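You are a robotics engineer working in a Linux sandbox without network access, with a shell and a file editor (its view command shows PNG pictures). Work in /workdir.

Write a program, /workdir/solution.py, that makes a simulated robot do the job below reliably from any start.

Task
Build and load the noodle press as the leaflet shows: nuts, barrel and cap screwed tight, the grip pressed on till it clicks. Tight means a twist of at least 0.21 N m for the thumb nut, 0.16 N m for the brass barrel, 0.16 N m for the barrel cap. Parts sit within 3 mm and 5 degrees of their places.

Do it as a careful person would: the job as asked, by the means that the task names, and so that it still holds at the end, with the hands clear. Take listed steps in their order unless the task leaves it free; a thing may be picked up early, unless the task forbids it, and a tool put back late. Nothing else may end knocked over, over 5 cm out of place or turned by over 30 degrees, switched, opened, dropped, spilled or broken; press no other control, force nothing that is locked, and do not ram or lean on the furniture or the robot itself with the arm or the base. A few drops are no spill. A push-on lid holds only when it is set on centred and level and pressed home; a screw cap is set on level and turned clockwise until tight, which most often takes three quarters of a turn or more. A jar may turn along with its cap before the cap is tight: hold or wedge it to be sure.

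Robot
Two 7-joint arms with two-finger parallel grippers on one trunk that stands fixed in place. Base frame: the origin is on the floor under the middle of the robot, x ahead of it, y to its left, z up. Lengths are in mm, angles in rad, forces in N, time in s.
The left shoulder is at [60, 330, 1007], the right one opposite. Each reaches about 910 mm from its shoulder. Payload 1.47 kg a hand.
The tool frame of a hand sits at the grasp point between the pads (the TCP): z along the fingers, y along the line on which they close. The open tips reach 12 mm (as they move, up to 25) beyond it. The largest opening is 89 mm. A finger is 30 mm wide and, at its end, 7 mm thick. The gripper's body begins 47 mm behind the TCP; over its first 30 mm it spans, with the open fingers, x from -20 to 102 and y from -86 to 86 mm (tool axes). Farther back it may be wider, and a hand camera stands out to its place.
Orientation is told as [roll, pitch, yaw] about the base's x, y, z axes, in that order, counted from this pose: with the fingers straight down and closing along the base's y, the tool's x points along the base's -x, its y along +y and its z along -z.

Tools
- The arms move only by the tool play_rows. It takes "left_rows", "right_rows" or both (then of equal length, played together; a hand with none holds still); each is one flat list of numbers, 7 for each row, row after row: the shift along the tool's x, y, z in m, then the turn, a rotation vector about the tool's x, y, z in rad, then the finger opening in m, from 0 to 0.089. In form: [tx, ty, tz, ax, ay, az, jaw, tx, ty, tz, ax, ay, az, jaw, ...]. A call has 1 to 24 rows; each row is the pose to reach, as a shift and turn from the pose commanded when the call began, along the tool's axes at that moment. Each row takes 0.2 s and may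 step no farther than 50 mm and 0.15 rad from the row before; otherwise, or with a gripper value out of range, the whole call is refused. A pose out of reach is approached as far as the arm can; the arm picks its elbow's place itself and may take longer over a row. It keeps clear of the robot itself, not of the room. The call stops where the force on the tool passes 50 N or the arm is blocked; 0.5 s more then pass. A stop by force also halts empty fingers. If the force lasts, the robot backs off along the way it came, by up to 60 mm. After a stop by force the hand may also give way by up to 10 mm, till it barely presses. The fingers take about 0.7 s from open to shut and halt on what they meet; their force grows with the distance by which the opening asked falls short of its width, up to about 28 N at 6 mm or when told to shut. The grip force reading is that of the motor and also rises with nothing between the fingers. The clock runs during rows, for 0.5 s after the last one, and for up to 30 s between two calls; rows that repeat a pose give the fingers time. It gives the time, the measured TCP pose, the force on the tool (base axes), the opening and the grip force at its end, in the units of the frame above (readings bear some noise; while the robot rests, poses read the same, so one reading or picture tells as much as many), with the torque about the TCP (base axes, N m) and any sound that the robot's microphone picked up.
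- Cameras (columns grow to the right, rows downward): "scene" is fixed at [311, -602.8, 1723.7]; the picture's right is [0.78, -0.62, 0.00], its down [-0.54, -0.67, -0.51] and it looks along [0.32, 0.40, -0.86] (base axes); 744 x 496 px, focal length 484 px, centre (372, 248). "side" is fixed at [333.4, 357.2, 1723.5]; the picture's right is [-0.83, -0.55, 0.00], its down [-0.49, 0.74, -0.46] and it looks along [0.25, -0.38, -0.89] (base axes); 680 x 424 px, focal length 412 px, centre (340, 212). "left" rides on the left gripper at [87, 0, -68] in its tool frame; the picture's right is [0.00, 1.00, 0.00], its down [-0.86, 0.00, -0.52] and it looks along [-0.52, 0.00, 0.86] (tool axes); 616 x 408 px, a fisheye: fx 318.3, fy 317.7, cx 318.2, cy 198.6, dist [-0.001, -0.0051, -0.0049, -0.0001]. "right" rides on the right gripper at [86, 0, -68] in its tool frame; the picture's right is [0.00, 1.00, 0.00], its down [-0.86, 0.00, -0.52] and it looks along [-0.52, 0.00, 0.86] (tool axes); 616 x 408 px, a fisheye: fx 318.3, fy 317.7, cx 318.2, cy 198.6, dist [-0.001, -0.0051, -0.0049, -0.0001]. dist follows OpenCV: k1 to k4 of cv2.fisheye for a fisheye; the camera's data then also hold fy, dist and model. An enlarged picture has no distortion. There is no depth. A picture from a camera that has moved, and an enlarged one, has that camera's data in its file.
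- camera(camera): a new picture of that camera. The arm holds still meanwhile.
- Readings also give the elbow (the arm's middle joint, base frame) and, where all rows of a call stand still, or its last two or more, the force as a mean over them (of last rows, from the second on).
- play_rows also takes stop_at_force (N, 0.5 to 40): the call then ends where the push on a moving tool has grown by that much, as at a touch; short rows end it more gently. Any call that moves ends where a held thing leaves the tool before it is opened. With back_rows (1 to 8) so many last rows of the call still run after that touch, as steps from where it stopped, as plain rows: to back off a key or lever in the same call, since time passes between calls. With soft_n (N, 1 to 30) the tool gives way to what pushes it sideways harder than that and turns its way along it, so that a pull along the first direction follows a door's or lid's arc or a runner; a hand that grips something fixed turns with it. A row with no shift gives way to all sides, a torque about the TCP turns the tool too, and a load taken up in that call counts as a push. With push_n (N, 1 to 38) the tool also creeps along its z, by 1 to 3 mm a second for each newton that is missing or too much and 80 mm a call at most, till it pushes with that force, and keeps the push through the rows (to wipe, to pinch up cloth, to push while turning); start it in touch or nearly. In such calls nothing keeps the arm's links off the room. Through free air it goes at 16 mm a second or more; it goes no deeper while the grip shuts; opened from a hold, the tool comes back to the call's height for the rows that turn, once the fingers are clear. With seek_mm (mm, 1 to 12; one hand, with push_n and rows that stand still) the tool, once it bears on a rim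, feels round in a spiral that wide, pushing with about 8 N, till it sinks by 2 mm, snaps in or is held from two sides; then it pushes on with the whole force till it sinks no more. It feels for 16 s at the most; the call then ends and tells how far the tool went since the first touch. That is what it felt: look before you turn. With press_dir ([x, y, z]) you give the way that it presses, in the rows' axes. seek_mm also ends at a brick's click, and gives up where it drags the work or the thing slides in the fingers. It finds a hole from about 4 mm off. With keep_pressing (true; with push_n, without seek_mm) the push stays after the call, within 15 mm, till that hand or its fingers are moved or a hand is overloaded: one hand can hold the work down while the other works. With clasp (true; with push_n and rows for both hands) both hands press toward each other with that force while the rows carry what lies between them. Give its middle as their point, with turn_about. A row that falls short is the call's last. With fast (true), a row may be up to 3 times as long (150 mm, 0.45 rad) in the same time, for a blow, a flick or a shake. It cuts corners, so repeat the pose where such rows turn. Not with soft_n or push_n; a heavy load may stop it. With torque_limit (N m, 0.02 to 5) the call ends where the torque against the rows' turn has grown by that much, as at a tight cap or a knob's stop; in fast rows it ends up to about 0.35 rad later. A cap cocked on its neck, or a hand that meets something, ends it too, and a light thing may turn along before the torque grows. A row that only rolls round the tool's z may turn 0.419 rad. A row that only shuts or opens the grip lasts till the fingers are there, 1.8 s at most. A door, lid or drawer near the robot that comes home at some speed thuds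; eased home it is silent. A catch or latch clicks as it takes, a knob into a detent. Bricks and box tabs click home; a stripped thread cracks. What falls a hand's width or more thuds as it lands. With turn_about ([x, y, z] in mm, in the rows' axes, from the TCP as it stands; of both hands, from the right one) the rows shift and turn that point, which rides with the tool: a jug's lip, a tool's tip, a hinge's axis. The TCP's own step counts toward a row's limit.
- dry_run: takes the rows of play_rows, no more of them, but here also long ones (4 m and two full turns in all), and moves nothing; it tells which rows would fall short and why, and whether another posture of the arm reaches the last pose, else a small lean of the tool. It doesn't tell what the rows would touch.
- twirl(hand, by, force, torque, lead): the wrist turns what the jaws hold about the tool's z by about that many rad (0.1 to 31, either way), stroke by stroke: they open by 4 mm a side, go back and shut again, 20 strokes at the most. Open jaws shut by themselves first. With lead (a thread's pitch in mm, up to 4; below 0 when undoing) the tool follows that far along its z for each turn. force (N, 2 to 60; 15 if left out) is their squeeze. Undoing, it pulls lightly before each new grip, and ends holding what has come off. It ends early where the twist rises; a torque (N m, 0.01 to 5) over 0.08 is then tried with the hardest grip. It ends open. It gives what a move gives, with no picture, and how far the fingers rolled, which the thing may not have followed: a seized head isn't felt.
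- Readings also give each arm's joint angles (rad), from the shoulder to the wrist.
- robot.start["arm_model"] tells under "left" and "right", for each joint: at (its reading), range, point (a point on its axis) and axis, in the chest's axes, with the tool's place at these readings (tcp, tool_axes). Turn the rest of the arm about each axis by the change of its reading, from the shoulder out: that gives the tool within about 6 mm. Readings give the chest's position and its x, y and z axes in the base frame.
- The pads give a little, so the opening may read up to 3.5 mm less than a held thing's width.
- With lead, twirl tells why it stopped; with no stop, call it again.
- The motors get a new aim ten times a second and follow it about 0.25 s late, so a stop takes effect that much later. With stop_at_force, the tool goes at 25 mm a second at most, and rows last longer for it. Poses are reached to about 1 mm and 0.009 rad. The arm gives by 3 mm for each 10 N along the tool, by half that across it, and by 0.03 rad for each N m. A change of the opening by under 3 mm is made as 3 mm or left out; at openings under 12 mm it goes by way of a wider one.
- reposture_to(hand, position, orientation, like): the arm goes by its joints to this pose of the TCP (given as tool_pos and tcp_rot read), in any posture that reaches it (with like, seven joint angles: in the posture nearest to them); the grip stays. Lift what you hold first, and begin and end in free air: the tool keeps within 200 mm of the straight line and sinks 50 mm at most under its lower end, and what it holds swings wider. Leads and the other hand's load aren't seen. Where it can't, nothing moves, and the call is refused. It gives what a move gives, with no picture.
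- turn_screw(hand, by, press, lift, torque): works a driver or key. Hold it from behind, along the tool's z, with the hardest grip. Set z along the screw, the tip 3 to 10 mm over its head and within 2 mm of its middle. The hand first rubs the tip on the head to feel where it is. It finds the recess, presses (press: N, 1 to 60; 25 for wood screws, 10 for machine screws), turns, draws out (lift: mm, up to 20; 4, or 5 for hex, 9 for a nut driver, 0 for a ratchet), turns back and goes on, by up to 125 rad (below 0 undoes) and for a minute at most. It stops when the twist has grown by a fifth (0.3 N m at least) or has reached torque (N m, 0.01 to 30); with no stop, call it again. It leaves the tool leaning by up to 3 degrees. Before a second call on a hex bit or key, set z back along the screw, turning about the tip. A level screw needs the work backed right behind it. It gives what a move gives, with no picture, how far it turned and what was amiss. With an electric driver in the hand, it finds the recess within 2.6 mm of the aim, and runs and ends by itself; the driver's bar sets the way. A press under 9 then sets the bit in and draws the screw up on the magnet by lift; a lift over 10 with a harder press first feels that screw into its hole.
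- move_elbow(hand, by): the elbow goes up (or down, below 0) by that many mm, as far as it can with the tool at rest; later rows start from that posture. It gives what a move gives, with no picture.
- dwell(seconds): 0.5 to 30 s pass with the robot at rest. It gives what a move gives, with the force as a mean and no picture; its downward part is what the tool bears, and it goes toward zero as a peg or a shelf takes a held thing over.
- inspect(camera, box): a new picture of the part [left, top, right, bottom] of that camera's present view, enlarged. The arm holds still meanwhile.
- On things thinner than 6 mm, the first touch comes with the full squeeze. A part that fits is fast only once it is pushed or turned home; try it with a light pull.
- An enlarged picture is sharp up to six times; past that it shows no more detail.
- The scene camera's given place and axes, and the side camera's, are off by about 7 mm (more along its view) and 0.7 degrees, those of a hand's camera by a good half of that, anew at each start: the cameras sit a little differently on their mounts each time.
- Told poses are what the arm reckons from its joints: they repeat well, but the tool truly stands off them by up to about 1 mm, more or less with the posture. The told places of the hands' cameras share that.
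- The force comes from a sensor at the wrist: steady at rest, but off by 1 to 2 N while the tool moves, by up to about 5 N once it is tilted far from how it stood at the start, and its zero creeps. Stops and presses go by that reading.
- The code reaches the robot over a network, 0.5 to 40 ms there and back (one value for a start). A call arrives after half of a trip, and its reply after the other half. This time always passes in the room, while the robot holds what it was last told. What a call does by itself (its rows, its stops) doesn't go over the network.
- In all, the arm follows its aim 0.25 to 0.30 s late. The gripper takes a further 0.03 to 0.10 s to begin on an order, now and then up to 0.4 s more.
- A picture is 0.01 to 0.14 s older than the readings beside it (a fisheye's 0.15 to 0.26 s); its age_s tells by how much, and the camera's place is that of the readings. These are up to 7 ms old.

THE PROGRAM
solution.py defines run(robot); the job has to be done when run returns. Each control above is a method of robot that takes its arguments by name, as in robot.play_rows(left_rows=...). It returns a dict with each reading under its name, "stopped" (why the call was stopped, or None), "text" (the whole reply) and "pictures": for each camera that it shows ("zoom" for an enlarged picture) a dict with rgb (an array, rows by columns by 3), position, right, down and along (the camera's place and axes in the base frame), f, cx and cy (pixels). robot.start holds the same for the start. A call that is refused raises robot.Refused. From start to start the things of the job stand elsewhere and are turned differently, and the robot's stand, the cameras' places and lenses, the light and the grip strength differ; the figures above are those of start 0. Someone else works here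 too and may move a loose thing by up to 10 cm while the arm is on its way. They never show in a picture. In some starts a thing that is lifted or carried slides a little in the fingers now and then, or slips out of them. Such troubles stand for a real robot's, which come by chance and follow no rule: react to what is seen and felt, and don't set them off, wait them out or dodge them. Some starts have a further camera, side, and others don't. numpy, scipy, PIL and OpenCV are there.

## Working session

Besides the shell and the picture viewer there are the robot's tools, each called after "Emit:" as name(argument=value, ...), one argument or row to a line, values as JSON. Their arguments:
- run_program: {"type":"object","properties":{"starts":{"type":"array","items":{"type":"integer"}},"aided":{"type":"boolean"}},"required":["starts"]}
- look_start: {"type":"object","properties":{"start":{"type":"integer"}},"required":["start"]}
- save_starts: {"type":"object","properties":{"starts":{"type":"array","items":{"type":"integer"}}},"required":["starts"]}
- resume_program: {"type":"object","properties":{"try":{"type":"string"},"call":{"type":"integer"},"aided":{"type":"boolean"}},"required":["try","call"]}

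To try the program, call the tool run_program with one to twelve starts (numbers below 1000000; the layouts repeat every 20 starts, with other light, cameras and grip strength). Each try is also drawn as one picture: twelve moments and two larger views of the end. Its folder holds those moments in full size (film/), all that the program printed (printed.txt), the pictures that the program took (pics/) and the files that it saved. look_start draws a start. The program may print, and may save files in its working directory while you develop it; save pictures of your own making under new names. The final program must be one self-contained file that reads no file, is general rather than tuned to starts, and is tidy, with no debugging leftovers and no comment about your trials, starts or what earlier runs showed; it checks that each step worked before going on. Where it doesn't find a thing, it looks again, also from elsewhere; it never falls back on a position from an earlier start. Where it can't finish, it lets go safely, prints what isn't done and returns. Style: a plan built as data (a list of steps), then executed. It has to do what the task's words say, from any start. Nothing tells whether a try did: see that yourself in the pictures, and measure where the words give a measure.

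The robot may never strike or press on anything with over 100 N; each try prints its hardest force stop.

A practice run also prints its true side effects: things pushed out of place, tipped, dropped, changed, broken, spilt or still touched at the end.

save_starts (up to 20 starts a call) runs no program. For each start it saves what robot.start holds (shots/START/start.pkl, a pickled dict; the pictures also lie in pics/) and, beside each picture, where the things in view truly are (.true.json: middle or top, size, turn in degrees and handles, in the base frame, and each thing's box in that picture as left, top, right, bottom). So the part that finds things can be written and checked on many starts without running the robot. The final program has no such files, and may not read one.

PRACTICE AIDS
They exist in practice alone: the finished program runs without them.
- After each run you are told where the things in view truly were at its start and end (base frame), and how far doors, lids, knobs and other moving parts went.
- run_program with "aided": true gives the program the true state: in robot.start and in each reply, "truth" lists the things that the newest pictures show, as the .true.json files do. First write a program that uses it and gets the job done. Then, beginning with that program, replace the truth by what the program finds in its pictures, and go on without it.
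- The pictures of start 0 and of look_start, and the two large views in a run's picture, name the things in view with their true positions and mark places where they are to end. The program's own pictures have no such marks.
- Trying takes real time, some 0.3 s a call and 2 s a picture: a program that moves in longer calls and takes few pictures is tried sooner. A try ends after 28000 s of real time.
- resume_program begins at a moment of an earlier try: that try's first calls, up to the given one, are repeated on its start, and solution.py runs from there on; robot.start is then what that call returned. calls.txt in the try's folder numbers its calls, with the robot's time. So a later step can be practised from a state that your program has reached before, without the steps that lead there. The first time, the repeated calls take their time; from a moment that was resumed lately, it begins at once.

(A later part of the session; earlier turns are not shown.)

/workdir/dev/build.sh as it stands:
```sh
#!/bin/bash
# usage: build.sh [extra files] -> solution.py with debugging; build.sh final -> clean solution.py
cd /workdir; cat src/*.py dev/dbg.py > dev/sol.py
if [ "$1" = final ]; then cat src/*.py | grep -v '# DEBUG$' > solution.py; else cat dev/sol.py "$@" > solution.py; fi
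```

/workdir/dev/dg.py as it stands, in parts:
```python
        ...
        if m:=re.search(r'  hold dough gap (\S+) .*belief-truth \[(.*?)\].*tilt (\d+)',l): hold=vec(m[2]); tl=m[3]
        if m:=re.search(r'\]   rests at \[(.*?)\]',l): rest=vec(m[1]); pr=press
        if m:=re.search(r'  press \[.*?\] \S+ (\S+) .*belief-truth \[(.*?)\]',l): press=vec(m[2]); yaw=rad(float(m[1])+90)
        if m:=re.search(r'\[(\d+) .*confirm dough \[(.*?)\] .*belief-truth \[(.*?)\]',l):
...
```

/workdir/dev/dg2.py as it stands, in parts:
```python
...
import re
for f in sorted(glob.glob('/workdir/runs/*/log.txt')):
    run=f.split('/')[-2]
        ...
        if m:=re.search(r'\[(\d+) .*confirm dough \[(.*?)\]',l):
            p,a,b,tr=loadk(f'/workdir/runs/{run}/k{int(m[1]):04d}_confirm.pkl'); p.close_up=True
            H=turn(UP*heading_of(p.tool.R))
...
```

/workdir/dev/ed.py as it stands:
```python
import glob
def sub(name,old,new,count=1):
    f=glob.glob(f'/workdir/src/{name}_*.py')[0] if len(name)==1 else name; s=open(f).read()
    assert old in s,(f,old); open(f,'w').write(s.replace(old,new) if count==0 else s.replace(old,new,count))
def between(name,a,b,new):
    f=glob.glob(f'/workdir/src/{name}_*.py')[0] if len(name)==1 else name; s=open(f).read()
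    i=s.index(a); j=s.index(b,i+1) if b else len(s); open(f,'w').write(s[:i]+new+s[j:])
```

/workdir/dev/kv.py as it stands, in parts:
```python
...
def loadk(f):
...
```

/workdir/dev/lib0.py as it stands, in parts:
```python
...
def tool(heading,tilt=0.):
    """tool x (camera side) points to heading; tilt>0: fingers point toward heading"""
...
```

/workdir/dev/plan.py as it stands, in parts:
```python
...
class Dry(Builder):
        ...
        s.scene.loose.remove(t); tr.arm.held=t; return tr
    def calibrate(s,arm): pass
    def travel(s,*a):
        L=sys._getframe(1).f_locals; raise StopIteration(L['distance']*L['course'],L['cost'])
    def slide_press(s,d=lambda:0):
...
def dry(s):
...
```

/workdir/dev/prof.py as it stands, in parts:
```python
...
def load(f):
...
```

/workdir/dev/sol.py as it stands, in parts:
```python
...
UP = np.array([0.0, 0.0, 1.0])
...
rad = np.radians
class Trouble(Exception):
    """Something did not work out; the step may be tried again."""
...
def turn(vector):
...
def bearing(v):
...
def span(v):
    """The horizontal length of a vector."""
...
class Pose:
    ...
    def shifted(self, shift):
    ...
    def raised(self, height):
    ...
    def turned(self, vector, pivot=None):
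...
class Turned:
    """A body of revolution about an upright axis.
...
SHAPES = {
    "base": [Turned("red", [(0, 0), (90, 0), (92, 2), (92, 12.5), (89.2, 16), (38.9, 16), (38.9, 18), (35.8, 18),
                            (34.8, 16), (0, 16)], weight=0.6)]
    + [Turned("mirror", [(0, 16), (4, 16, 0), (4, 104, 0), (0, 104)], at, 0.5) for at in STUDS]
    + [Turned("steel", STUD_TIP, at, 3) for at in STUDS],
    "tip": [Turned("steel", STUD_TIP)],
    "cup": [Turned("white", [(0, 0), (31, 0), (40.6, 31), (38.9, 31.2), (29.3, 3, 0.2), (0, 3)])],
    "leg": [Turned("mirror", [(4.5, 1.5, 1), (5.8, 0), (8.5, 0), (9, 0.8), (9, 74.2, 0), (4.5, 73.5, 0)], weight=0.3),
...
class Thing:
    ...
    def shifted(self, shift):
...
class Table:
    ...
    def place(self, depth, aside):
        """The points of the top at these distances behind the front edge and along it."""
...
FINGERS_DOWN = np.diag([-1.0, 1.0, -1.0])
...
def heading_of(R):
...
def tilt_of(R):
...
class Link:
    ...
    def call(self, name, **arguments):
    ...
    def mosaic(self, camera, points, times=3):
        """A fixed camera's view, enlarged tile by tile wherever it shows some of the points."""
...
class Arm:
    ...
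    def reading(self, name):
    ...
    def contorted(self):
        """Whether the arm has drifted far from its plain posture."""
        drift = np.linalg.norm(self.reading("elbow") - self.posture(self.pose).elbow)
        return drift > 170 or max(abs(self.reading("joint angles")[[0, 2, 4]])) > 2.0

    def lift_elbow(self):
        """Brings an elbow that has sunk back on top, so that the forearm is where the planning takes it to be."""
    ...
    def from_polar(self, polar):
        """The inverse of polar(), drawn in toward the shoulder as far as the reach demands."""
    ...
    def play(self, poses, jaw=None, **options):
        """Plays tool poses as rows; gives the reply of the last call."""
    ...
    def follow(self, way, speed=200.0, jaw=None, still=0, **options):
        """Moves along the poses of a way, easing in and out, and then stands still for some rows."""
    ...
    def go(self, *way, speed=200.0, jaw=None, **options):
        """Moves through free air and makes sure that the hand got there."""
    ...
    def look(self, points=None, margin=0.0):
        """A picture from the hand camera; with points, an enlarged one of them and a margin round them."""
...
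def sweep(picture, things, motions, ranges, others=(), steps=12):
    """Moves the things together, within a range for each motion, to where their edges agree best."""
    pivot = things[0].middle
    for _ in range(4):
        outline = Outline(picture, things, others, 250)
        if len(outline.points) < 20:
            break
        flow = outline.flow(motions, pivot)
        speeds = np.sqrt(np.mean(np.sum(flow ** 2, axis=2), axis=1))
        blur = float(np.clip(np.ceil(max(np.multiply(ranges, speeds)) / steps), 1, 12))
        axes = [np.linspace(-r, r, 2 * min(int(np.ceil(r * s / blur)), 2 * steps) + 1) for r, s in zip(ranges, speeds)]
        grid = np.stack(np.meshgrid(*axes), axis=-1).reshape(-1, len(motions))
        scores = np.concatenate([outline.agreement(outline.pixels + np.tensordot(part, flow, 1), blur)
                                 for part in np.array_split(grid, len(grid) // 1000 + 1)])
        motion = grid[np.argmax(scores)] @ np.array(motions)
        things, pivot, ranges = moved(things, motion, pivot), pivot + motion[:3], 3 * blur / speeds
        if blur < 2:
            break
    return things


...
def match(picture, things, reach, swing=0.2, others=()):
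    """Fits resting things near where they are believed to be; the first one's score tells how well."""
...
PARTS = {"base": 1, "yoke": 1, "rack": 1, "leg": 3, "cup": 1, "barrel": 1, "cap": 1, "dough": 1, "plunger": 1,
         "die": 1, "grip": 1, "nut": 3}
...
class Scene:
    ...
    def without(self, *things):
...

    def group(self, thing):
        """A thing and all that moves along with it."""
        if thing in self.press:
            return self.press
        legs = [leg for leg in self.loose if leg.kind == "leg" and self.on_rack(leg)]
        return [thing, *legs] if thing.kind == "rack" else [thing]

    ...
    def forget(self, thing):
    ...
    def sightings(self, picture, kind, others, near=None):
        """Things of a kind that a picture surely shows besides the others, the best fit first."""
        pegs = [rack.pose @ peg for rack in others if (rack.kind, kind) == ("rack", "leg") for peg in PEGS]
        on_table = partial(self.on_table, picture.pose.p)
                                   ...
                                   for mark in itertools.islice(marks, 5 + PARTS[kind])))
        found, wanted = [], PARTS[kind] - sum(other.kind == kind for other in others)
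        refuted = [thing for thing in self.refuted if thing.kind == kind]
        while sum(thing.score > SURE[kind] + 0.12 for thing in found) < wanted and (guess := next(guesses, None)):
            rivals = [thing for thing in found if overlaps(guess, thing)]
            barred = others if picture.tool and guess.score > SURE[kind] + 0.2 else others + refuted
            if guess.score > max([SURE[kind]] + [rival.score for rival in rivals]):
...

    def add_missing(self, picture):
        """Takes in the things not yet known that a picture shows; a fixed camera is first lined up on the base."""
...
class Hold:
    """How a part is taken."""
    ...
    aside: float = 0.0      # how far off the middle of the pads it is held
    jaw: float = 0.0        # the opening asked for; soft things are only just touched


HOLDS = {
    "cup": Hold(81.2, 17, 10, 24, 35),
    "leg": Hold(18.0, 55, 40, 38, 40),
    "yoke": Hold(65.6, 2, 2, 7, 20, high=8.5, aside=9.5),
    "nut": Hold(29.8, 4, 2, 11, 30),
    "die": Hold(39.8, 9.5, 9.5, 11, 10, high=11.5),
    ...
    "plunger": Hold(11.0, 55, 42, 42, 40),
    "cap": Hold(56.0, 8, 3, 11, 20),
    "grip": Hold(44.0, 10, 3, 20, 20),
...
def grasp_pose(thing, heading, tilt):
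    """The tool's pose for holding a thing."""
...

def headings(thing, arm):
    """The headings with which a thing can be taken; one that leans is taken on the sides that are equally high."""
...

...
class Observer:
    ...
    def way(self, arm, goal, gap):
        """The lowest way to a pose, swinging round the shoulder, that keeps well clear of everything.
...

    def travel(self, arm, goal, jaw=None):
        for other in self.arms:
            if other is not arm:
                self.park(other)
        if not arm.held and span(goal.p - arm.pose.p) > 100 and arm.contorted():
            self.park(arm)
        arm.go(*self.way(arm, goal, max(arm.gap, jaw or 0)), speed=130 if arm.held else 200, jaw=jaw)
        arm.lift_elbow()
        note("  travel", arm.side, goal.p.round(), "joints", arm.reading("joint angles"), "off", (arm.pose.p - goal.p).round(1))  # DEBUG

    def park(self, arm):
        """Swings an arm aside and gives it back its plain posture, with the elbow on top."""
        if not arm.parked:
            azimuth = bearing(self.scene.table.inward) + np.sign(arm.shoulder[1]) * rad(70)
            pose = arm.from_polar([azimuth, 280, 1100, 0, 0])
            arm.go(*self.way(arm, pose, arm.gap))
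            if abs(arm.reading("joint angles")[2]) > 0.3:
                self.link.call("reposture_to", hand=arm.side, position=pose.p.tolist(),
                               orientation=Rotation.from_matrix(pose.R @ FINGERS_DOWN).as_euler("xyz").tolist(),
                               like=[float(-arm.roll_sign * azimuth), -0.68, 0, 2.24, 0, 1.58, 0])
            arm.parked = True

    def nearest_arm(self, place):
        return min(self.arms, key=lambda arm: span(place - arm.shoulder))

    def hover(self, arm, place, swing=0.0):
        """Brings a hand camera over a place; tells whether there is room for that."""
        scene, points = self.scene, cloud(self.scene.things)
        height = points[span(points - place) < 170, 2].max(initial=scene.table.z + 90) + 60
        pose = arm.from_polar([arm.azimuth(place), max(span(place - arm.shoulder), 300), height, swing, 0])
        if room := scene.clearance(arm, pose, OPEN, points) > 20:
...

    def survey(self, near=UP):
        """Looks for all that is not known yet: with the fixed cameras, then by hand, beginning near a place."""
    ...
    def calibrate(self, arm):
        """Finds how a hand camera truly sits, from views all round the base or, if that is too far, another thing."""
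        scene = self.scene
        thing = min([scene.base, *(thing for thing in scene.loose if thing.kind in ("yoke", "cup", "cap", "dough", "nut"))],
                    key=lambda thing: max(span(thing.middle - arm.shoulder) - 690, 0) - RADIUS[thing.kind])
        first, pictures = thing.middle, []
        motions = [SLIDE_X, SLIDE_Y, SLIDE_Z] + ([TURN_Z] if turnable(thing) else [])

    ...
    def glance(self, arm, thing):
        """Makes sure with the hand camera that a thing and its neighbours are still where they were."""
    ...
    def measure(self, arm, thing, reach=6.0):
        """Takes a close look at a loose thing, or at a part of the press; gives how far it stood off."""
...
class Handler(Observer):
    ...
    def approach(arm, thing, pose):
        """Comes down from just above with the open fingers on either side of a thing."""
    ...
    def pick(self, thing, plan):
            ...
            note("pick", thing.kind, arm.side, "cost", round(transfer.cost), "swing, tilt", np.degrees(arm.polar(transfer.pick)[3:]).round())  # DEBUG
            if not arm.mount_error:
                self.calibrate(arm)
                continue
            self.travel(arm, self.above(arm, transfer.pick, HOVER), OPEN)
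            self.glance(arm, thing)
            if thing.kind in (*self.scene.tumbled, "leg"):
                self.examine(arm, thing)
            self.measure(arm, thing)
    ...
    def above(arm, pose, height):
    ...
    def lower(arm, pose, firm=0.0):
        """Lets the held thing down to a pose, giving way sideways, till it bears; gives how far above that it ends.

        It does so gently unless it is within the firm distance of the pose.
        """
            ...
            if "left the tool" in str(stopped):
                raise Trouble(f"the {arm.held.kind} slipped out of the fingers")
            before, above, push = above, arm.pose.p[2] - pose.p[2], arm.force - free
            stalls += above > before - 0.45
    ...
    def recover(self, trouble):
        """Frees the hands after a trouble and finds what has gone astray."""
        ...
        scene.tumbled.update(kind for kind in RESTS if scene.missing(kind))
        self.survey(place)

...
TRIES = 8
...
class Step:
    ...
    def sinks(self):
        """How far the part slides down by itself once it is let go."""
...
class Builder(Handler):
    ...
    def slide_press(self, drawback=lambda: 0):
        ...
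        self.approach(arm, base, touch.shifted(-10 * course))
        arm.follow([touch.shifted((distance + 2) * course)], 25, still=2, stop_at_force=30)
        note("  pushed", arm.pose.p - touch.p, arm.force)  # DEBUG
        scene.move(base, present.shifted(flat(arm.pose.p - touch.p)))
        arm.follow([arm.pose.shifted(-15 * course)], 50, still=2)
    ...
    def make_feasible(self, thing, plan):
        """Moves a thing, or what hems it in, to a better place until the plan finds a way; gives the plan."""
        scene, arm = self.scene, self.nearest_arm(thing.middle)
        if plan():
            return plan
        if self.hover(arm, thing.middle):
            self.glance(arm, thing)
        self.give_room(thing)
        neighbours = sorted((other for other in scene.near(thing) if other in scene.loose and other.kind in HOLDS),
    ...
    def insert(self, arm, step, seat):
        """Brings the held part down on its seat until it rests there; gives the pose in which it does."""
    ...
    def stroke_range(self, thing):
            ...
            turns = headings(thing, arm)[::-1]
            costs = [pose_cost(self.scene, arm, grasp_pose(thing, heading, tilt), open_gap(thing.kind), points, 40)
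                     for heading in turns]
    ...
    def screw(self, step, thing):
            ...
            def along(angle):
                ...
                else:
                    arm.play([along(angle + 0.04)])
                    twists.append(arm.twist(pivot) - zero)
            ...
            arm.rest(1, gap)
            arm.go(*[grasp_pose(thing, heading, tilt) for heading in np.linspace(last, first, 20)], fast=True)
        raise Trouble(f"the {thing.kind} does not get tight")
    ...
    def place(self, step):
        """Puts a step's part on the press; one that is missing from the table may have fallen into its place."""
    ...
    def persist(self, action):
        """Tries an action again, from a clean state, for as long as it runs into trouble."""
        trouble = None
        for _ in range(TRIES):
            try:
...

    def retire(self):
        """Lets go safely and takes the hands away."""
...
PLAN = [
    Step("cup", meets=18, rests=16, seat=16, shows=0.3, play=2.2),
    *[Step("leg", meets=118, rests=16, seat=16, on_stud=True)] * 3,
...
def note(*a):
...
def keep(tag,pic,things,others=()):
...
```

```bash
cd /workdir; sed -n 26,62p runs/037_start157/log.txt | grep -v "update [^b]" | cut -c1-200; sed -n 29,50p runs/037_start157/calls.txt | tr '\n' ';'; echo; grep -h -B3 "pushed" runs/03[07]*/log.txt runs/027*/log.txt | grep "slide press\|pushed" | cut -c1-100; echo; awk '/==== step 9/,/==== step 10/' runs/037_start158/log.txt | grep -v "update [^b]\|measure\|lower" | cut -c1-170 | head -50
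```

```text
[29 51s] calibrated right on base [ 2.32 -3.   -9.41] [ 0.09  0.03 -0.23] miss 0.24 z 739.9 (belief-truth [-0.1 -0.4 -0.1] z[740.0, 858.0] yaw -138.0 tilt 0) [-0.1  0.2  0. ] [-0.  -0.  -0.1] [-0.1 -0
[29 51s] slide press 24 [ 8.8  32.84  0.  ]
[30 61s]   travel right [ 447. -620.  792.] joints [-1.32  0.41  0.69  2.17 -0.41  0.68  1.48] off [-0.   0.2  0. ]
[32 66s]   pushed [ 2.51 13.62  1.12] [-0.4  0.3  0.1]
[34 71s]   travel right [ 479. -494.  918.] joints [-1.22 -0.01  0.84  2.2   0.01  0.96 -0.01] off [-0.6 -0.3  0.2]
[35 71s]   update base [1.9 2.1] 0.67
[35 71s] TROUBLE the press did not slide far enough
[36 74s] slide press 16 [11.   19.05  0.  ]
[37 78s]   travel right [ 423. -593.  792.] joints [-1.28  0.29  0.64  2.32 -0.3   0.6   1.69] off [ 0.6  0.  -0.5]
[39 82s]   pushed [ 7.22 10.79  0.72] [ -7.9 -13.    1.3]
[41 88s]   travel right [ 488. -481.  918.] joints [-1.1   0.01  0.77  2.18 -0.01  0.95  0.01] off [-0.1 -0.3  0. ]
[42 88s]   update base [-1.5 -0.6] 0.67
[42 88s] TROUBLE the press did not slide far enough
[43 90s] slide press 23 [-16.   0.   0.]
[45 94s]    > move_elbow 
[45 94s]   travel right [ 604. -481.  792.] joints [-0.59  0.57  0.35  1.83 -0.26  0.79 -0.1 ] off [0.6 0.6 0. ]
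[47 98s]   pushed [-8.94  0.9   3.52] [13.7  1.  -2.1]
[49 102s]   travel right [ 478. -480.  918.] joints [-0.68 -0.02  0.34  2.21  0.01  0.95 -0.01] off [ 0.1 -0.3 -0.6]
[50 102s]   update base [ 0.6 -0.8] 0.68
[50 102s] TROUBLE the press did not slide far enough
[51 104s] ==== step 0
[51 104s] pick cup right cost 24 swing, tilt [130.   0.]
[52 117s]   travel right [ 607. -609.  872.] joints [-0.82  0.62  0.46  1.51 -0.29  1.07 -2.09] off [-0.1  0.2  0.8]
29 50.8 s inspect;30 61.2 s play_rows;31 63.0 s play_rows;32 65.6 s play_rows;33 67.0 s play_rows;34 71.3 s play_rows;35 71.4 s camera;36 73.5 s play_rows;37 78.3 s play_rows;38 79.8 s play_rows;39 82.2 s play_rows;40 83.5 s play_rows;41 88.3 s play_rows;42 88.3 s camera;43 90.2 s play_rows;44 93.2 s play_rows;45 94.4 s move_elbow;46 96.1 s play_rows;47 98.2 s play_rows;48 99.6 s play_rows;49 102.3 s play_rows;50 102.4 s camera;
[29 55s] slide press 20 [-17.    29.44   0.  ]
[33 73s]   pushed [-16.1   21.13   3.12] [  5.5 -13.6  -0.1]
[31 64s] slide press 52 [ -7.25 -27.05   0.  ]
[35 97s]   pushed [-10.22 -16.69   2.02] [ 2.1 14.3 -2.4]
[29 51s] slide press 24 [ 8.8  32.84  0.  ]
[32 66s]   pushed [ 2.51 13.62  1.12] [-0.4  0.3  0.1]
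[36 74s] slide press 16 [11.   19.05  0.  ]
[39 82s]   pushed [ 7.22 10.79  0.72] [ -7.9 -13.    1.3]
[43 90s] slide press 23 [-16.   0.   0.]
[47 98s]   pushed [-8.94  0.9   3.52] [13.7  1.  -2.1]
[29 64s] slide press 48 [ -8.8  -32.84   0.  ]
[33 101s]   pushed [-10.97 -21.6    2.72] [ 1.5 15.1 -1.2]
[29 54s] slide press 18 [-8.8  32.84  0.  ]
[33 71s]   pushed [-10.07  18.99   2.52] [ 0.2 -0.6 -0.4]
[35 56s] slide press 20 [ 8.8  32.84  0.  ]
[39 72s]   pushed [ 5.58 23.87  1.42] [ -4.1 -14.1   0.3]

[503 935s] ==== step 9
[503 935s] pick barrel right cost 54 swing, tilt [50. 50.]
[504 940s]   travel right [ 540. -414.  871.] joints [-0.53  0.1   0.12  2.39  1.4   0.76 -2.25] off [-0.   0.1 -0.8]
[505 940s]   update barrel [-1.1 -1.4] 0.68
[506 940s]   examine barrel 0.58 [0.58] 94 (belief-truth [-0.5  0.8  0. ] z[736.0, 797.0] yaw -140.0 tilt 94)
[508 945s]   travel right [ 540. -415.  829.] joints [-0.52  0.21  0.12  2.38  1.5   0.73 -2.39] off [-0.3  0.3 -0.4]
[511 950s]   grasp barrel gap 48.9 grip 27.7 force [-1.   0.  -0.1] off [ 0.53  0.94 -0.33]
[513 952s]   hold barrel gap 48.9 (belief-truth [-0.  -0.2  0.6] z[770.0, 832.0] yaw -141.0 tilt 94)
[514 957s]   travel right [ 553. -355.  885.] joints [ 0.06  0.73  0.12  1.29 -0.41  1.82 -0.43] off [-0.2  0.5  0.2]
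[517 959s]   hold barrel gap 48.9 (belief-truth [ 0.3  0.8 -0.6] z[771.0, 846.0] yaw 37.0 tilt 0)
[521 969s] pick barrel right cost 0 swing, tilt [0. 0.]
[522 972s]   travel right [ 549. -358.  908.] joints [-0.13  0.13  0.07  2.06 -0.01  0.95  0.01] off [-0.1  0.2 -0.3]
[523 972s]   update barrel [0.2 0.3] 0.71
[524 972s]   examine barrel 0.53 [0.5] 0 (belief-truth [-1.   1.3  0.5] z[740.0, 815.0] yaw 36.0 tilt 0)
[526 978s]   travel right [ 548. -358.  842.] joints [-0.12  0.23  0.07  2.13 -0.02  0.78  0.01] off [ 0.5 -0.2  0.4]
[529 981s]   grasp barrel gap 48.9 grip 28.2 force [-0.3 -1.  -1.1] off [0.01 0.34 0.4 ]
[531 983s]   hold barrel gap 48.9 (belief-truth [-0.6  0.5  0.3] z[775.0, 850.0] yaw 36.0 tilt 0)
[532 988s]   travel right [ 652. -108.  952.] joints [ 0.2   0.59  0.24  1.29 -0.14  1.27  0.01] off [-0.2  0.6 -0.9]
[533 988s]   update base [0.2 0.9] 0.62
[534 988s]   press [-0.19 -0.26] 0.58 -95.7 (belief-truth [-0.6  1.4  0. ] z[740.0, 858.0] yaw -95.0 tilt 0)
[535 988s]   hold barrel gap 48.9 (belief-truth [-0.5  0.1 -0.4] z[884.0, 960.0] yaw 64.0 tilt 1)
[540 997s]   rests at [  0.28  -1.74 109.7 ] short 0.7
[543 1000s]   press [-0.06 -0.17] 0.57 -95.6 (belief-truth [-0.7  1.2  0. ] z[740.0, 858.0] yaw -95.0 tilt 0)
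[544 1000s]   confirm barrel [ 0.46 -0.41] 0.59 (belief-truth [-0.7  2.2 -0.5] z[849.0, 924.0] yaw 63.0 tilt 0)
[544 1000s] screw barrel right [  0. 280.]
[545 1006s]   travel right [674. -98. 957.] joints [ 0.02  0.76  0.6   1.07 -0.41  1.4  -2.25] off [-0.1 -0.5  0.5]
[546 1006s]   update base [-0.8 -0.1] 0.62
[550 1016s]   stroke 4.9 gap 48.4 push [ 0.3 -0.6 -0.1] [-1.7 -3.1  0.5] twist 0.03 []
[554 1027s]   stroke 9.8 gap 48.9 push [ 0.1 -0.2  0.2] [ 1.2 -3.   0.1] twist 0.04 []
[559 1042s]   stroke 14.7 gap 48.4 push [-0.2  0.  -0.1] [ 3.2 -1.8  0.1] twist 0.02 []
[573 1059s]   tight after 15.7 [0.   0.18 0.18 0.22 0.25 0.16 0.12 0.16 0.02 0.3  0.35]
[575 1063s]   missed [ 7.03 -7.77  3.21] [0.02 0.   0.01] None [-0.6 -0.5 -1.2]
[577 1065s]   press [ 2.26 -5.57] 0.55 -99.7 (belief-truth [-1.2  1.2  0. ] z[740.0, 858.0] yaw -100.0 tilt 0)
[578 1065s]   confirm barrel [-0.03  0.58] 0.63 (belief-truth [-1.   1.7 -0.5] z[844.0, 919.0] yaw -114.0 tilt 0)
[578 1065s] ==== step 10
```

```bash
cd /workdir/dev; cat > cup.py <<'EOF'
from kv import *
import re
vec=lambda s:np.array([float(x) for x in s.split()])
for f in sorted(glob.glob('/workdir/runs/*/log.txt')):
    run=f.split('/')[-2]
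    if int(run[:3])<int(sys.argv[1]): continue
    for l in open(f):
        if m:=re.search(r'  hold cup gap (\S+) .*belief-truth \[(.*?)\].*tilt (\d+)',l): hold=vec(m[2]); tl=m[3]
        if m:=re.search(r' rests at \[(.*?)\]',l): rest=vec(m[1])
        if m:=re.search(r'  press \[.*?\] \S+ (\S+) .*belief-truth \[(.*?)\]',l): press=vec(m[2]); yaw=rad(float(m[1])+90)
        if m:=re.search(r'\[(\d+) .*confirm cup \[(.*?)\] (\S+) .*belief-truth \[(.*?)\]',l):
            p,a,b,tr=loadk(f'/workdir/runs/{run}/k{int(m[1]):04d}_confirm.pkl'); H=turn(UP*heading_of(p.tool.R))
            fin=press-vec(m[4]); seen=np.r_[vec(m[2]),0]
            print(run[:3],run[9:],'tilt',round(np.degrees(tilt_of(p.tool.R))),tl,'rest',((turn(UP*yaw)@rest)@H)[:2].round(1),'true',(fin@H)[:2].round(1),'seen',(seen@H)[:2].round(1),round(span(fin),1),round(span(seen),1))
EOF
OMP_NUM_THREADS=1 python cup.py 27
```

```text
027 101 tilt 0 0 rest [ 0.3 -0.4] true [0. 0.] seen [ 0.8 -0.2] 0.0 0.9
027 102 tilt 0 0 rest [ 0.5 -0.2] true [0. 0.] seen [ 0.5 -0.2] 0.0 0.6
027 110 tilt 0 0 rest [ 0.7 -0.6] true [ 0.6 -0.8] seen [ 1.2 -0.3] 1.0 1.3
027 114 tilt 0 0 rest [0.1 0.7] true [0. 0.] seen [0.1 0.3] 0.0 0.3
027 117 tilt 0 0 rest [-0.4  0.5] true [-1.9 -0.5] seen [-0.7 -0.2] 2.0 0.8
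030 121 tilt 0 0 rest [0.5 0.2] true [-1.3 -0.4] seen [-0.5 -0.1] 1.4 0.5
030 123 tilt 0 1 rest [0.6 0.6] true [-1.2  0.8] seen [-0.1  0.7] 1.4 0.7
030 124 tilt 20 0 rest [0.2 0. ] true [-1. -1.] seen [-0.2 -0.8] 1.4 0.9
030 126 tilt 0 0 rest [0.2 0.5] true [-1.4  0.3] seen [-1.1  0.7] 1.4 1.3
030 127 tilt 5 0 rest [-0.  -0.2] true [-0.8 -0.6] seen [-0.3  0.3] 1.0 0.4
030 129 tilt 0 0 rest [0.8 0.4] true [-0.2  1. ] seen [-0.2  0.7] 1.0 0.7
030 131 tilt 0 0 rest [ 0.8 -0.2] true [-1.7 -1. ] seen [-0.4 -0.9] 2.0 0.9
030 132 tilt 0 0 rest [ 0.9 -0.4] true [0.6 1.3] seen [1.2 1.1] 1.4 1.7
030 133 tilt 0 1 rest [-0.1  0.1] true [-1.6 -1.2] seen [-0.9 -0.1] 2.0 0.9
030 134 tilt 0 6 rest [-3.4  2.9] true [-2.9  0.8] seen [-2.4  0.4] 3.0 2.4
030 134 tilt 0 6 rest [0.4 4.4] true [-1.   2.8] seen [-0.9  2.3] 3.0 2.5
030 134 tilt 0 6 rest [ 4.4 -0.4] true [2.8 1. ] seen [3.2 1.5] 3.0 3.5
030 134 tilt 0 6 rest [-4.4  0.4] true [-2.8 -1. ] seen [-1.5 -1.4] 3.0 2.1
037 140 tilt 0 1 rest [-0.1  0.7] true [-0.8  0.6] seen [-0.2  0.6] 1.0 0.6
037 142 tilt 5 0 rest [ 0.3 -0.5] true [-2.2 -0. ] seen [-1.1 -0.1] 2.2 1.1
037 145 tilt 1 0 rest [ 0.5 -0.3] true [-0.8 -0.6] seen [ 0.3 -0.1] 1.0 0.3
037 148 tilt 0 0 rest [ 0.6 -0.1] true [-1.5 -1.3] seen [-0.7 -0.6] 2.0 0.9
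037 150 tilt 1 0 rest [ 0.8 -0.2] true [-0.8 -0.6] seen [ 0.2 -0.2] 1.0 0.2
037 155 tilt 5 0 rest [ 0.8 -0.1] true [-0.9  0.5] seen [0.2 0.4] 1.0 0.5
037 156 tilt 0 0 rest [-1.  -0.2] true [-3.  -0.4] seen [-1.8 -0.6] 3.0 1.9
037 157 tilt 0 0 rest [0.  0.2] true [1.  0.2] seen [ 1.2 -0. ] 1.0 1.2
037 158 tilt 0 0 rest [ 0.9 -0.2] true [0.7 0.7] seen [1.7 1.2] 1.0 2.1
037 159 tilt 0 0 rest [ 0.7 -0.5] true [0. 0.] seen [ 0.6 -0.3] 0.0 0.7
```

```bash
cd /workdir/dev; cat > bias.py <<'EOF'
from kv import *
import re,collections
vec=lambda s:np.array([float(x) for x in s.split()])
D=collections.defaultdict(list)
for f in sorted(glob.glob('/workdir/runs/*/log.txt')):
    run=f.split('/')[-2]
    if int(run[:3]) not in map(int,sys.argv[1:]): continue
    last=None
    for l in open(f):
        if m:=re.search(r'\[(\d+) .* measure (\w+) .*belief-truth \[(.*?)\].* tilt 0',l): last=m
        if 'grasp' in l and last:
            m=last; last=None
            p=pickle.load(open(f'/workdir/runs/{run}/k{int(m[1]):04d}_measure.pkl','rb'))[0]; H=turn(UP*heading_of(p['tool'][1]))
            D[m[2]].append(vec(m[3])@H)
            if m[2]=='cup': print(run+':'+m[1],end=' ')
print()
for k,v in D.items(): print(k,len(v),np.mean(v,0)[:2],np.std(v,0)[:2])
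EOF
OMP_NUM_THREADS=1 python bias.py 30 37 | cut -c1-200; OMP_NUM_THREADS=1 python kv.py 2 700 037_start156:72 030_start121:35
```

```text
030_start121:37 030_start123:33 030_start124:36 030_start126:88 030_start127:35 030_start129:35 030_start129:53 030_start131:67 030_start131:97 030_start132:37 030_start132:54 030_start133:35 030_star
cup 28 [0.68 0.04] [0.65 0.73]
leg 61 [ 0.08 -0.03] [0.78 0.96]
yoke 23 [ 0.24 -0.15] [0.76 0.77]
nut 60 [0.09 0.  ] [0.62 0.94]
die 19 [ 0.33 -0.06] [0.52 0.82]
barrel 18 [ 0.1  -0.13] [0.8  0.77]
dough 24 [ 0.01 -0.  ] [0.64 0.97]
plunger 18 [ 0.24 -0.03] [0.74 0.64]
cap 29 [0.12 0.08] [0.61 0.6 ]
grip 16 [-0.42 -0.21] [0.68 0.68]
```

View /tmp/a.png

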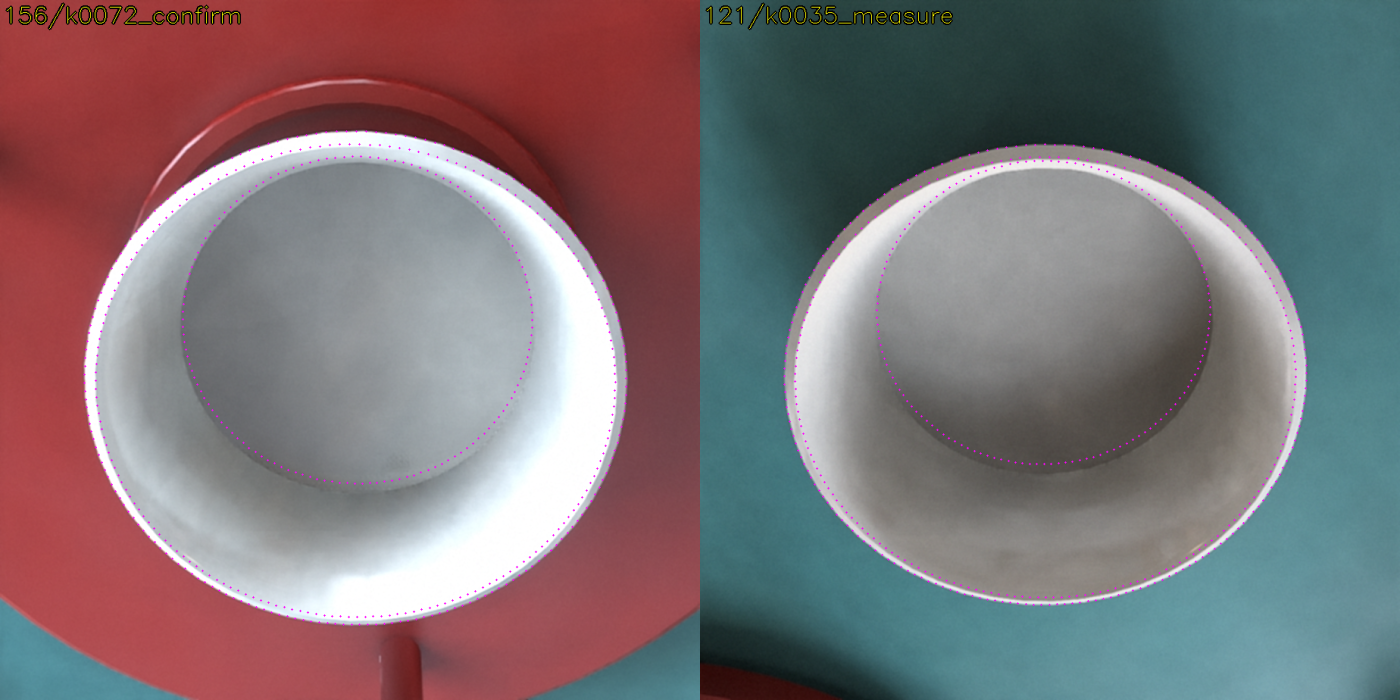

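```bash
cd /workdir/dev; cat > cupfit.py <<'EOF'
from kv import *
import re
S=[]
for f in sorted(glob.glob('/workdir/runs/03[07]*/log.txt')):
    run=f.split('/')[-2]; last=None
    for l in open(f):
        if m:=re.search(r'\[(\d+) .* measure cup .* tilt 0',l): last=m
        if 'grasp cup' in l:
            p,a,b,tr=loadk(f'/workdir/runs/{run}/k{int(last[1]):04d}_measure.pkl')
            S.append((p,a[0],np.array([t['centre'] for t in tr if t['name']=='catching cup'][0]))); break
def ev(prof):
    SHAPES['cup'][:]=[Turned('white',prof)]; o=[]
    for p,t,c in S:
        s=match(p,[t],3,0.05)[0]; o.append([*((s.middle-c)@turn(UP*heading_of(p.tool.R)))[:2],s.score])
    return np.mean(o,0),np.std(o,0)[:2]
for ro,zo,ri,zi,rf,zf in [(40.6,31,38.9,31.2,29.3,3),(40.8,30,38.9,30.6,29.3,3),(41,30,39,30.6,29.5,3),(41,30,38.7,30.7,29.5,3),(41,30,39,30.6,29.5,2.5),(41,29.7,39,30.5,29.6,2.5),(41,30,39.3,30.8,29.6,2.5),(41,30,38.5,31,29.6,2.5)]:
    print((ro,zo,ri,zi,rf,zf),*ev([(0,0),(31,0),(ro,zo),(ri,zi),(rf,zf,0.2),(0,zf)]))
EOF
OMP_NUM_THREADS=1 python cupfit.py
```

```text
(40.6, 31, 38.9, 31.2, 29.3, 3) [0.49 0.1  0.57] [0.61 0.7 ]
(40.8, 30, 38.9, 30.6, 29.3, 3) [0.08 0.07 0.64] [0.56 0.69]
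(41, 30, 39, 30.6, 29.5, 3) [-0.03  0.08  0.54] [0.63 0.64]
(41, 30, 38.7, 30.7, 29.5, 3) [0.1  0.04 0.5 ] [0.61 0.63]
(41, 30, 39, 30.6, 29.5, 2.5) [-0.03  0.09  0.54] [0.63 0.66]
(41, 29.7, 39, 30.5, 29.6, 2.5) [-0.16  0.06  0.59] [0.61 0.65]
(41, 30, 39.3, 30.8, 29.6, 2.5) [-0.09  0.16  0.6 ] [0.62 0.73]
(41, 30, 38.5, 31, 29.6, 2.5) [0.16 0.11 0.48] [0.66 0.7 ]
```

```bash
cd /workdir/dev; sed -i '$d' cupfit.py; sed -i '$d' cupfit.py; cat >> cupfit.py <<'EOF'
x=np.array([40.8,29.8,39,30.5,29.4,3.0])
f=lambda x:ev([(0,0),(31,0),(x[0],x[1]),(x[2],x[3]),(x[4],x[5],0.2),(0,x[5])])[0]
best=f(x)
for st in (0.3,0.15):
  for i in range(6):
    for s in (-1,1):
        y=x.copy(); y[i]+=s*st; r=f(y)
        if r[2]>best[2]: x,best=y,r; break
  print(x,best)
EOF
OMP_NUM_THREADS=1 timeout 550 python cupfit.py
```

```text
[40.8 30.1 39.3 30.8 29.4  3.3] [0.09 0.08 0.67]
[40.8  29.95 39.15 30.95 29.4   3.45] [0.02 0.07 0.72]
```

```bash
cd /workdir/dev; python - <<'EOF'
import glob,re,numpy as np,collections
for f in sorted(glob.glob('/workdir/runs/0[23]*/log.txt')):
    run=f.split('/')[-2]; 
    if int(run[:3])<24: continue
    out=[]
    for l in open(f):
        if m:=re.search(r'\] pick (\w+) .*\[(.*)\]',l): k=m[1]+m[2].replace(' ','')
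        if m:=re.search(r'\[(\d+) .*travel (\w+) .* joints \[(.*?)\]',l):
            j=np.array([float(x) for x in m[3].split()])
            if j[5]<-0.1 or max(abs(j[[0,2,4]]))>2: out.append(f"{m[1]}:{k}:{j[[0,2,4,5]].round(1)}")
    if out: print(run,len(out),*out[:3])
EOF
cat > /tmp/t.py <<'EOF'
import sys; sys.path.insert(0,'/workdir/dev')
from plan import *
B=dry(0); print([(t.kind,round(np.degrees(t.tilt),1)) for t in B.scene.loose if t.tilt>0.01])
EOF
OMP_NUM_THREADS=1 python /tmp/t.py
```

```text
024_start117 3 127:leg0.5.:[-2.4  2.1 -0.7  1.2] 141:leg0.5.:[-2.4  2.1 -0.7  1.2] 741:dough-95.50.:[-2.9  1.9  0.1  1.1]
029_start117 1 677:grip0.0.:[ 1.1 -0.  -0.2 -0.2]
030_start121 1 655:grip0.0.:[ 1.2 -0.1 -0.2 -0.2]
030_start134 1 713:grip20.0.:[ 1.1 -0.1 -0.2 -0.2]
037_start140 1 862:cap57.60.:[-1.8  2.7 -0.9  0.8]
037_start155 25 692:cap41.55.:[ 0.   0.2  1.7 -1.1] 701:cap-40.10.:[-0.6  0.6  2.6 -1. ] 705:cap-40.10.:[-0.5  0.4  2.6 -0.8]
037_start157 1 675:grip0.0.:[ 1.1 -0.1 -0.2 -0.2]
[('barrel', 94.0)]
```

```bash
cd /workdir/dev; python - <<'EOF'
from ed import *
sub('plan.py',"    def calibrate(s,arm): pass\n","    def calibrate(s,arm): pass\n    def hover(s,*a): return False\n")
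sub('b','(40.6, 31), (38.9, 31.2), (29.3, 3, 0.2), (0, 3)','(40.8, 30), (39.15, 30.95), (29.4, 3.4, 0.2), (0, 3.4)')
sub('l','play=2.2','play=1.9')
# cap
sub('h','"cap": Hold(56.0, 8, 3, 11, 20)','"cap": Hold(56.0, 4.5, 3, 11, 20)')
sub('k','''        if not arm.mount_error:
            self.calibrate(arm)
        self.travel(arm, grasp_pose(thing, first, tilt).raised(40), gap + 16)
        self.glance(arm, self.scene.base)
        self.measure(arm, thing, 3)
        self.approach(arm, thing, grasp_pose(thing, first, tilt))
''','''
        def grasp(heading):
            """A part on the rod is held a little higher, so that the palm stays off the rod as it sinks."""
            return grasp_pose(thing, heading, tilt).raised(3.5 * step.on_rod)

        if not arm.mount_error:
            self.calibrate(arm)
        self.travel(arm, grasp(first).raised(40), gap + 16)
        self.glance(arm, self.scene.base)
        self.measure(arm, thing, 3)
        self.approach(arm, thing, grasp(first))
''')
sub('k','arm.go(*[grasp_pose(thing, heading, tilt) for heading in np.linspace(last, first, 20)], fast=True)','arm.go(*map(grasp, np.linspace(last, first, 20)), fast=True)')
sub('k','arm.play([along(angle + 0.04)])','arm.play([arm.pose.turned(-0.03 * UP, pivot)])')
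# slide
sub('k','''        arm.follow([touch.shifted((distance + 2) * course)], 25, still=2, stop_at_force=30)
        note("  pushed", arm.pose.p - touch.p, arm.force)  # DEBUG
''','''        for _ in range(4):
            if (arm.pose.p - touch.p) @ course < distance - 4:
                reply = arm.follow([touch.shifted(distance * course)], 25, still=2, stop_at_force=30)
                note("  pushed", arm.pose.p - touch.p, arm.force, reply["stopped"])  # DEBUG
''')
# slip while lowering
sub('j','''                raise Trouble(f"the {arm.held.kind} slipped out of the fingers")
            before''','''                return 0.0
            before''')
sub('j','''till it bears; gives how far above that it ends.

        It does so gently unless it is within the firm distance of the pose.''','''till it bears; gives how far above that it ends.

        It does so gently unless it is within the firm distance of the pose. A thing that slips out counts as down.''')
# contortion
between('i','    def travel(self','    def nearest_arm','''    def travel(self, arm, goal, jaw=None):
        """Brings a hand to a pose with the other arm out of the way; an empty arm that is contorted starts afresh."""
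        for other in self.arms:
            if other is not arm:
                self.park(other)
        for afresh in (span(goal.p - arm.pose.p) > 100, True):
            if afresh and not arm.held and arm.contorted():
                self.park(arm)
            arm.go(*self.way(arm, goal, max(arm.gap, jaw or 0)), speed=130 if arm.held else 200, jaw=jaw)
            if arm.held or not arm.wrist_flipped():
                break
        arm.lift_elbow()
        note("  travel", arm.side, goal.p.round(), "joints", arm.reading("joint angles"), "off", (arm.pose.p - goal.p).round(1))  # DEBUG

    def park(self, arm):
        """Swings an arm aside and gives it back its plain posture, with the elbow on top."""
        if not arm.parked:
            azimuth = bearing(self.scene.table.inward) + np.sign(arm.shoulder[1]) * rad(70)
            pose = arm.from_polar([azimuth, 280, 1100, 0, 0])
            if arm.wrist_flipped():
                arm.go(self.above(arm, arm.pose, 50), self.above(arm, arm.pose, pose.p[2] - arm.pose.p[2]))
            else:
                arm.go(*self.way(arm, pose, arm.gap))
            if max(abs(arm.reading("joint angles")[[2, 4]])) > 0.3:
                self.link.call("reposture_to", hand=arm.side, position=pose.p.tolist(),
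                               orientation=Rotation.from_matrix(pose.R @ FINGERS_DOWN).as_euler("xyz").tolist(),
                               like=[float(-arm.roll_sign * azimuth), -0.68, 0, 2.24, 0, 1.58, 0])
            arm.parked = True

''')
sub('d','''        return drift > 170 or max(abs(self.reading("joint angles")[[0, 2, 4]])) > 2.0
''','''        return drift > 170 or max(abs(self.reading("joint angles")[[0, 2]])) > 2.0 or self.wrist_flipped()

    def wrist_flipped(self):
        """Whether the forearm has rolled over, so that the wrist bends the other way."""
        return abs(self.reading("joint angles")[4]) > 2.0
''')
# survey
between('i','    def survey(self','    def calibrate','''    def survey(self, near=UP, wary=False):
        """Looks for all that is not known yet: with the fixed cameras, then by hand, beginning near a place.

        If it is wary, it takes a second look at each find.
        """
        scene, table = self.scene, self.scene.table
        top, spots = (table.place(*np.meshgrid(depths, np.arange(table.ends[0] + step / 2, table.ends[1], step))).reshape(-1, 3)
                      for depths, step in ((np.arange(10, 480, 30), 30), ([80, 220, 350], 170)))

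        def pictures():
            for camera in self.cameras:
                for arm in sorted(self.arms, key=lambda arm: arm.parked):
                    self.park(arm)
                yield self.link.mosaic(camera, np.vstack([top, top + 80 * UP]))
            for spot in sorted(spots, key=lambda spot: span(spot - near)):
                arm = self.nearest_arm(spot)
                if span(spot - arm.shoulder) < 850 and self.hover(arm, spot):
                    yield arm.look()

        views = pictures()
        while scene.incomplete() and (picture := next(views, None)):
            known = scene.things
            scene.add_missing(picture)
            keep("survey", picture, scene.things)  # DEBUG
            for thing in scene.without(*known) if wary else ():
                try:
                    self.look_over(thing)
                except Lost:
                    scene.forget(thing)

    def look_over(self, thing):
        """Brings the nearer hand over a thing, if there is room, and makes sure of where the thing is."""
        arm = self.nearest_arm(thing.middle)
        if self.hover(arm, thing.middle):
            self.glance(arm, thing)

''')
sub('k','''        scene, arm = self.scene, self.nearest_arm(thing.middle)
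        if plan():
            return plan
        if self.hover(arm, thing.middle):
            self.glance(arm, thing)
''','''        scene = self.scene
        if plan():
            return plan
        self.look_over(thing)
''')
sub('j','self.survey(place)','self.survey(place, wary=True)')
sub('g','''    def group(self, thing):''','''    def incomplete(self):
        return any(map(self.missing, PARTS))

    def group(self, thing):''')
sub('g','''        refuted = [thing for thing in self.refuted if thing.kind == kind]
''','')
sub('g','''            barred = others if''','''            refuted = [thing for thing in self.refuted if thing.kind == kind and abs(thing.tilt - guess.tilt) < 0.6]
            barred = others if''')
between('k','        trouble = None\n','    def retire','''        trouble, tries = None, 0
        while tries < TRIES:
            try:
                tries += 1
                if trouble:
                    self.recover(trouble)
                    tries += 2 * self.scene.incomplete()
                return action()
            except Trouble as new:
                trouble = new
                note("TROUBLE", trouble); print("trouble:", trouble)  # DEBUG
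        raise trouble

''')
sub('k','''"""Tries an action again, from a clean state, for as long as it runs into trouble."""''','''"""Tries an action again, from a clean state, when it runs into trouble; a vain search counts as three tries."""''')
EOF
./build.sh;  OMP_NUM_THREADS=1 timeout 560 python plan.py 0 1 2 3 4 5 6 7 8 9 10 11 12 13 14 15 16 17 18 19
```

```text
0  | le:l20/34 le:l30/45 nu:l25/25 nu:l25/30 nu~r20:140 [ ba:r0/59(sw-19,-99)ba] [ ba:r50/55(sw101,30)ba] ca:r0/29 ca~r20:200 [ gr:r30/37gr] 18s
1  | [ ba:r0/60(sw63,99)ba] [ ba:r50/55(sw-103,-29)ba] ca:r0/29 ca~r20:200 slack 3 18s
2  SLIDE [ -7. -27.   0.] 50 [ ca:r25/70ca] | cu:r5/29 le:l30/45 le:l40/55 [ ba:r0/59(sw25,99)ba] [ ba:r50/55(sw-102,-30)ba] ca:r15/27 31s
3  | le:l25/38 nu~r10:120 nu:r30/38 [ ba:r50/55(sw-92,-30)ba] ca:r0/29 ca~r10:200 13s
4  | [ cu:r20/37cu] le:l25/39 nu:l25/25 nu~r30:140 [ ba:r0/59(sw-28,-81)ba] [ ba:r50/55(sw-99,-50)ba] ba~r10:160 ca:l20/29 ca~r20:160 26s
5  | [ cu:r30/50cu] le:l15/28 le:l30/44 nu~r20:140 [ ba:r0/59(sw25,99)ba] [ ba:r50/55(sw-103,-30)ba] [ do:l45/61do] ca:r20/31 ca~r20:200 26s
6  [ do:r40/101do] | le:l15/28 le:l25/39 nu~r20:140 [ ba:r0/60(sw-61,-81)ba] [ ba:r50/55(sw-103,-30)ba] pl:r25/28 ca:r0/29 ca~r20:200 21s
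7  | le:l15/28 le:l30/44 nu~r20:100 [ ba:r0/59(sw26,99)ba] [ ba:r50/54(sw-98,-30)ba] ca:r15/29 ca~r10:160 19s
8  | [ cu:r35/56cu] le:l25/39 le:l35/49 [ nu:r35/73nu] nu~r10:140 [ ba:r0/61(sw80,99)ba] [ ba:r50/55(sw-103,-30)ba] do:r30/36 ca:r20/30 ca~r20:200 23s
9  | [ cu:r20/41cu] [ yo:l30/50yo] [ ba:r0/60(sw-66,-99)ba] [ ba:r50/55(sw103,30)ba] pl:r35/43 ca:r15/28 ca~r10:220 23s
10  [ di:r40/96di] | le:l25/39 le:l35/49 nu~r10:140 [ ba:r20/82(sw-78,107)ba] [ ba:r50/54(sw-99,-30)ba] ca:r0/28 20s
11  | [ cu:l35/58cu] le:l20/34 nu~r20:140 [ ba:r0/57(sw2,-81)ba] [ ba:r50/55(sw-102,-30)ba] ca:r15/27 ca~r10:210 22s
12  | [ cu:r30/51cu] le:l25/39 nu:l20/25 nu~r20:100 [ ba:r0/61(sw59,-99)ba] [ ba:r50/55(sw101,48)ba] [ do:l45/58do] [ ca:r30/65ca] ca:r10/33 ca~r20:160 28s
13  | [ cu:r30/52cu] le:l25/39 nu:l25/26 [ ba:r0/64(sw-23,-99)ba] [ ba:r50/55(sw103,30)ba] do:r25/36 ca:r15/28 ca~r10:190 19s
14  SLIDE [-10.  39.   0.] 21 | [ ba:r0/59(sw-15,99)ba] [ ba:r50/55(sw-103,-29)ba] ca:r0/29 ca~r20:200 17s
15  | cu:r5/26 le:l30/45 [ yo:l20/39yo] nu~l10:120 nu~r20:120 [ ba:r50/55(sw89,30)ba] ba~r10:140 [ ca:r40/82ca] ca:l20/33 ca~r30:160 22s
16  | cu:r20/71 le:l15/28 nu:l25/25 nu~r10:160 [ ba:r0/60(sw-27,99)ba] [ ba:r50/56(sw-98,-71)ba] pl:r35/41 ca:r0/28 ca~r20:200 14s
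17  SLIDE [ 9. 33.  0.] 22 | [ ba:r50/59(sw-94,-29)ba] ca:r0/30 ca~r20:200 slack 1 13s
18  | le:l15/28 le:l30/44 nu~r20:140 [ nu:l40/50nu] [ ba:r50/54(sw72,30)ba] ca:r20/66 ca~r10:210 15s
19  [ do:r35/109do] | [ cu:r30/49cu] le:r25/39 le:l25/39 nu~r10:140 [ ba:r0/61(sw60,99)ba] [ ba:r50/55(sw-98,-49)ba] ca:r0/29 ca~r10:220 24s
```

```bash
cd /workdir/dev; python - <<'EOF'
from ed import *
sub('h','"cap": Hold(56.0, 4.5, 3, 11, 20)','"cap": Hold(56.0, 6, 3, 11, 20, turning=2)')
sub('h','''    jaw: float = 0.0 ''','''    turning: float = 0.0    # how much higher it is held for screwing, to keep the palm off the plunger's rod
    jaw: float = 0.0 ''')
sub('h','''def headings(thing, arm):''','''def turning_pose(thing, heading, tilt):
    return grasp_pose(thing, heading, tilt).raised(HOLDS[thing.kind].turning)


def headings(thing, arm):''')
sub('k','''
        def grasp(heading):
            """A part on the rod is held a little higher, so that the palm stays off the rod as it sinks."""
            return grasp_pose(thing, heading, tilt).raised(3.5 * step.on_rod)

''','')
sub('k','grasp(first)','turning_pose(thing, first, tilt)',0)
sub('k','arm.go(*map(grasp, np.linspace(last, first, 20)), fast=True)','arm.go(*[turning_pose(thing, heading, tilt) for heading in np.linspace(last, first, 20)], fast=True)')
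sub('k','arm, grasp_pose(thing, heading, tilt), open_gap','arm, turning_pose(thing, heading, tilt), open_gap')
EOF
./build.sh;  OMP_NUM_THREADS=1 timeout 560 python plan.py 0 2 4 7 15 18
```

```text
0  | le:l20/34 le:l30/45 nu:l25/25 nu:l25/30 nu~r20:140 [ ba:r0/59(sw-19,-99)ba] [ ba:r50/55(sw101,30)ba] [ gr:r30/37gr] 17s
2  SLIDE [ -7. -27.   0.] 50 [ ca:r25/70ca] | cu:r5/29 le:l30/45 le:l40/55 [ ba:r0/59(sw25,99)ba] [ ba:r50/55(sw-102,-30)ba] 28s
4  | [ cu:r20/37cu] le:l25/39 nu:l25/25 nu~r30:140 [ ba:r0/59(sw-28,-81)ba] [ ba:r50/55(sw-99,-50)ba] ba~r10:160 ca:r10/29 ca~r10:140 25s
7  | le:l15/28 le:l30/44 nu~r20:100 [ ba:r0/59(sw26,99)ba] [ ba:r50/54(sw-98,-30)ba] ca:r10/26 ca~r10:140 19s
15  | cu:r5/26 le:l30/45 [ yo:l20/39yo] nu~l10:120 nu~r20:120 [ ba:r50/55(sw89,30)ba] ba~r10:140 [ ca:r40/81ca] ca:r10/32 ca~r30:160 21s
18  | le:l15/28 le:l30/44 nu~r20:140 [ nu:l40/50nu] [ ba:r50/54(sw72,30)ba] ca:r20/66 15s
```

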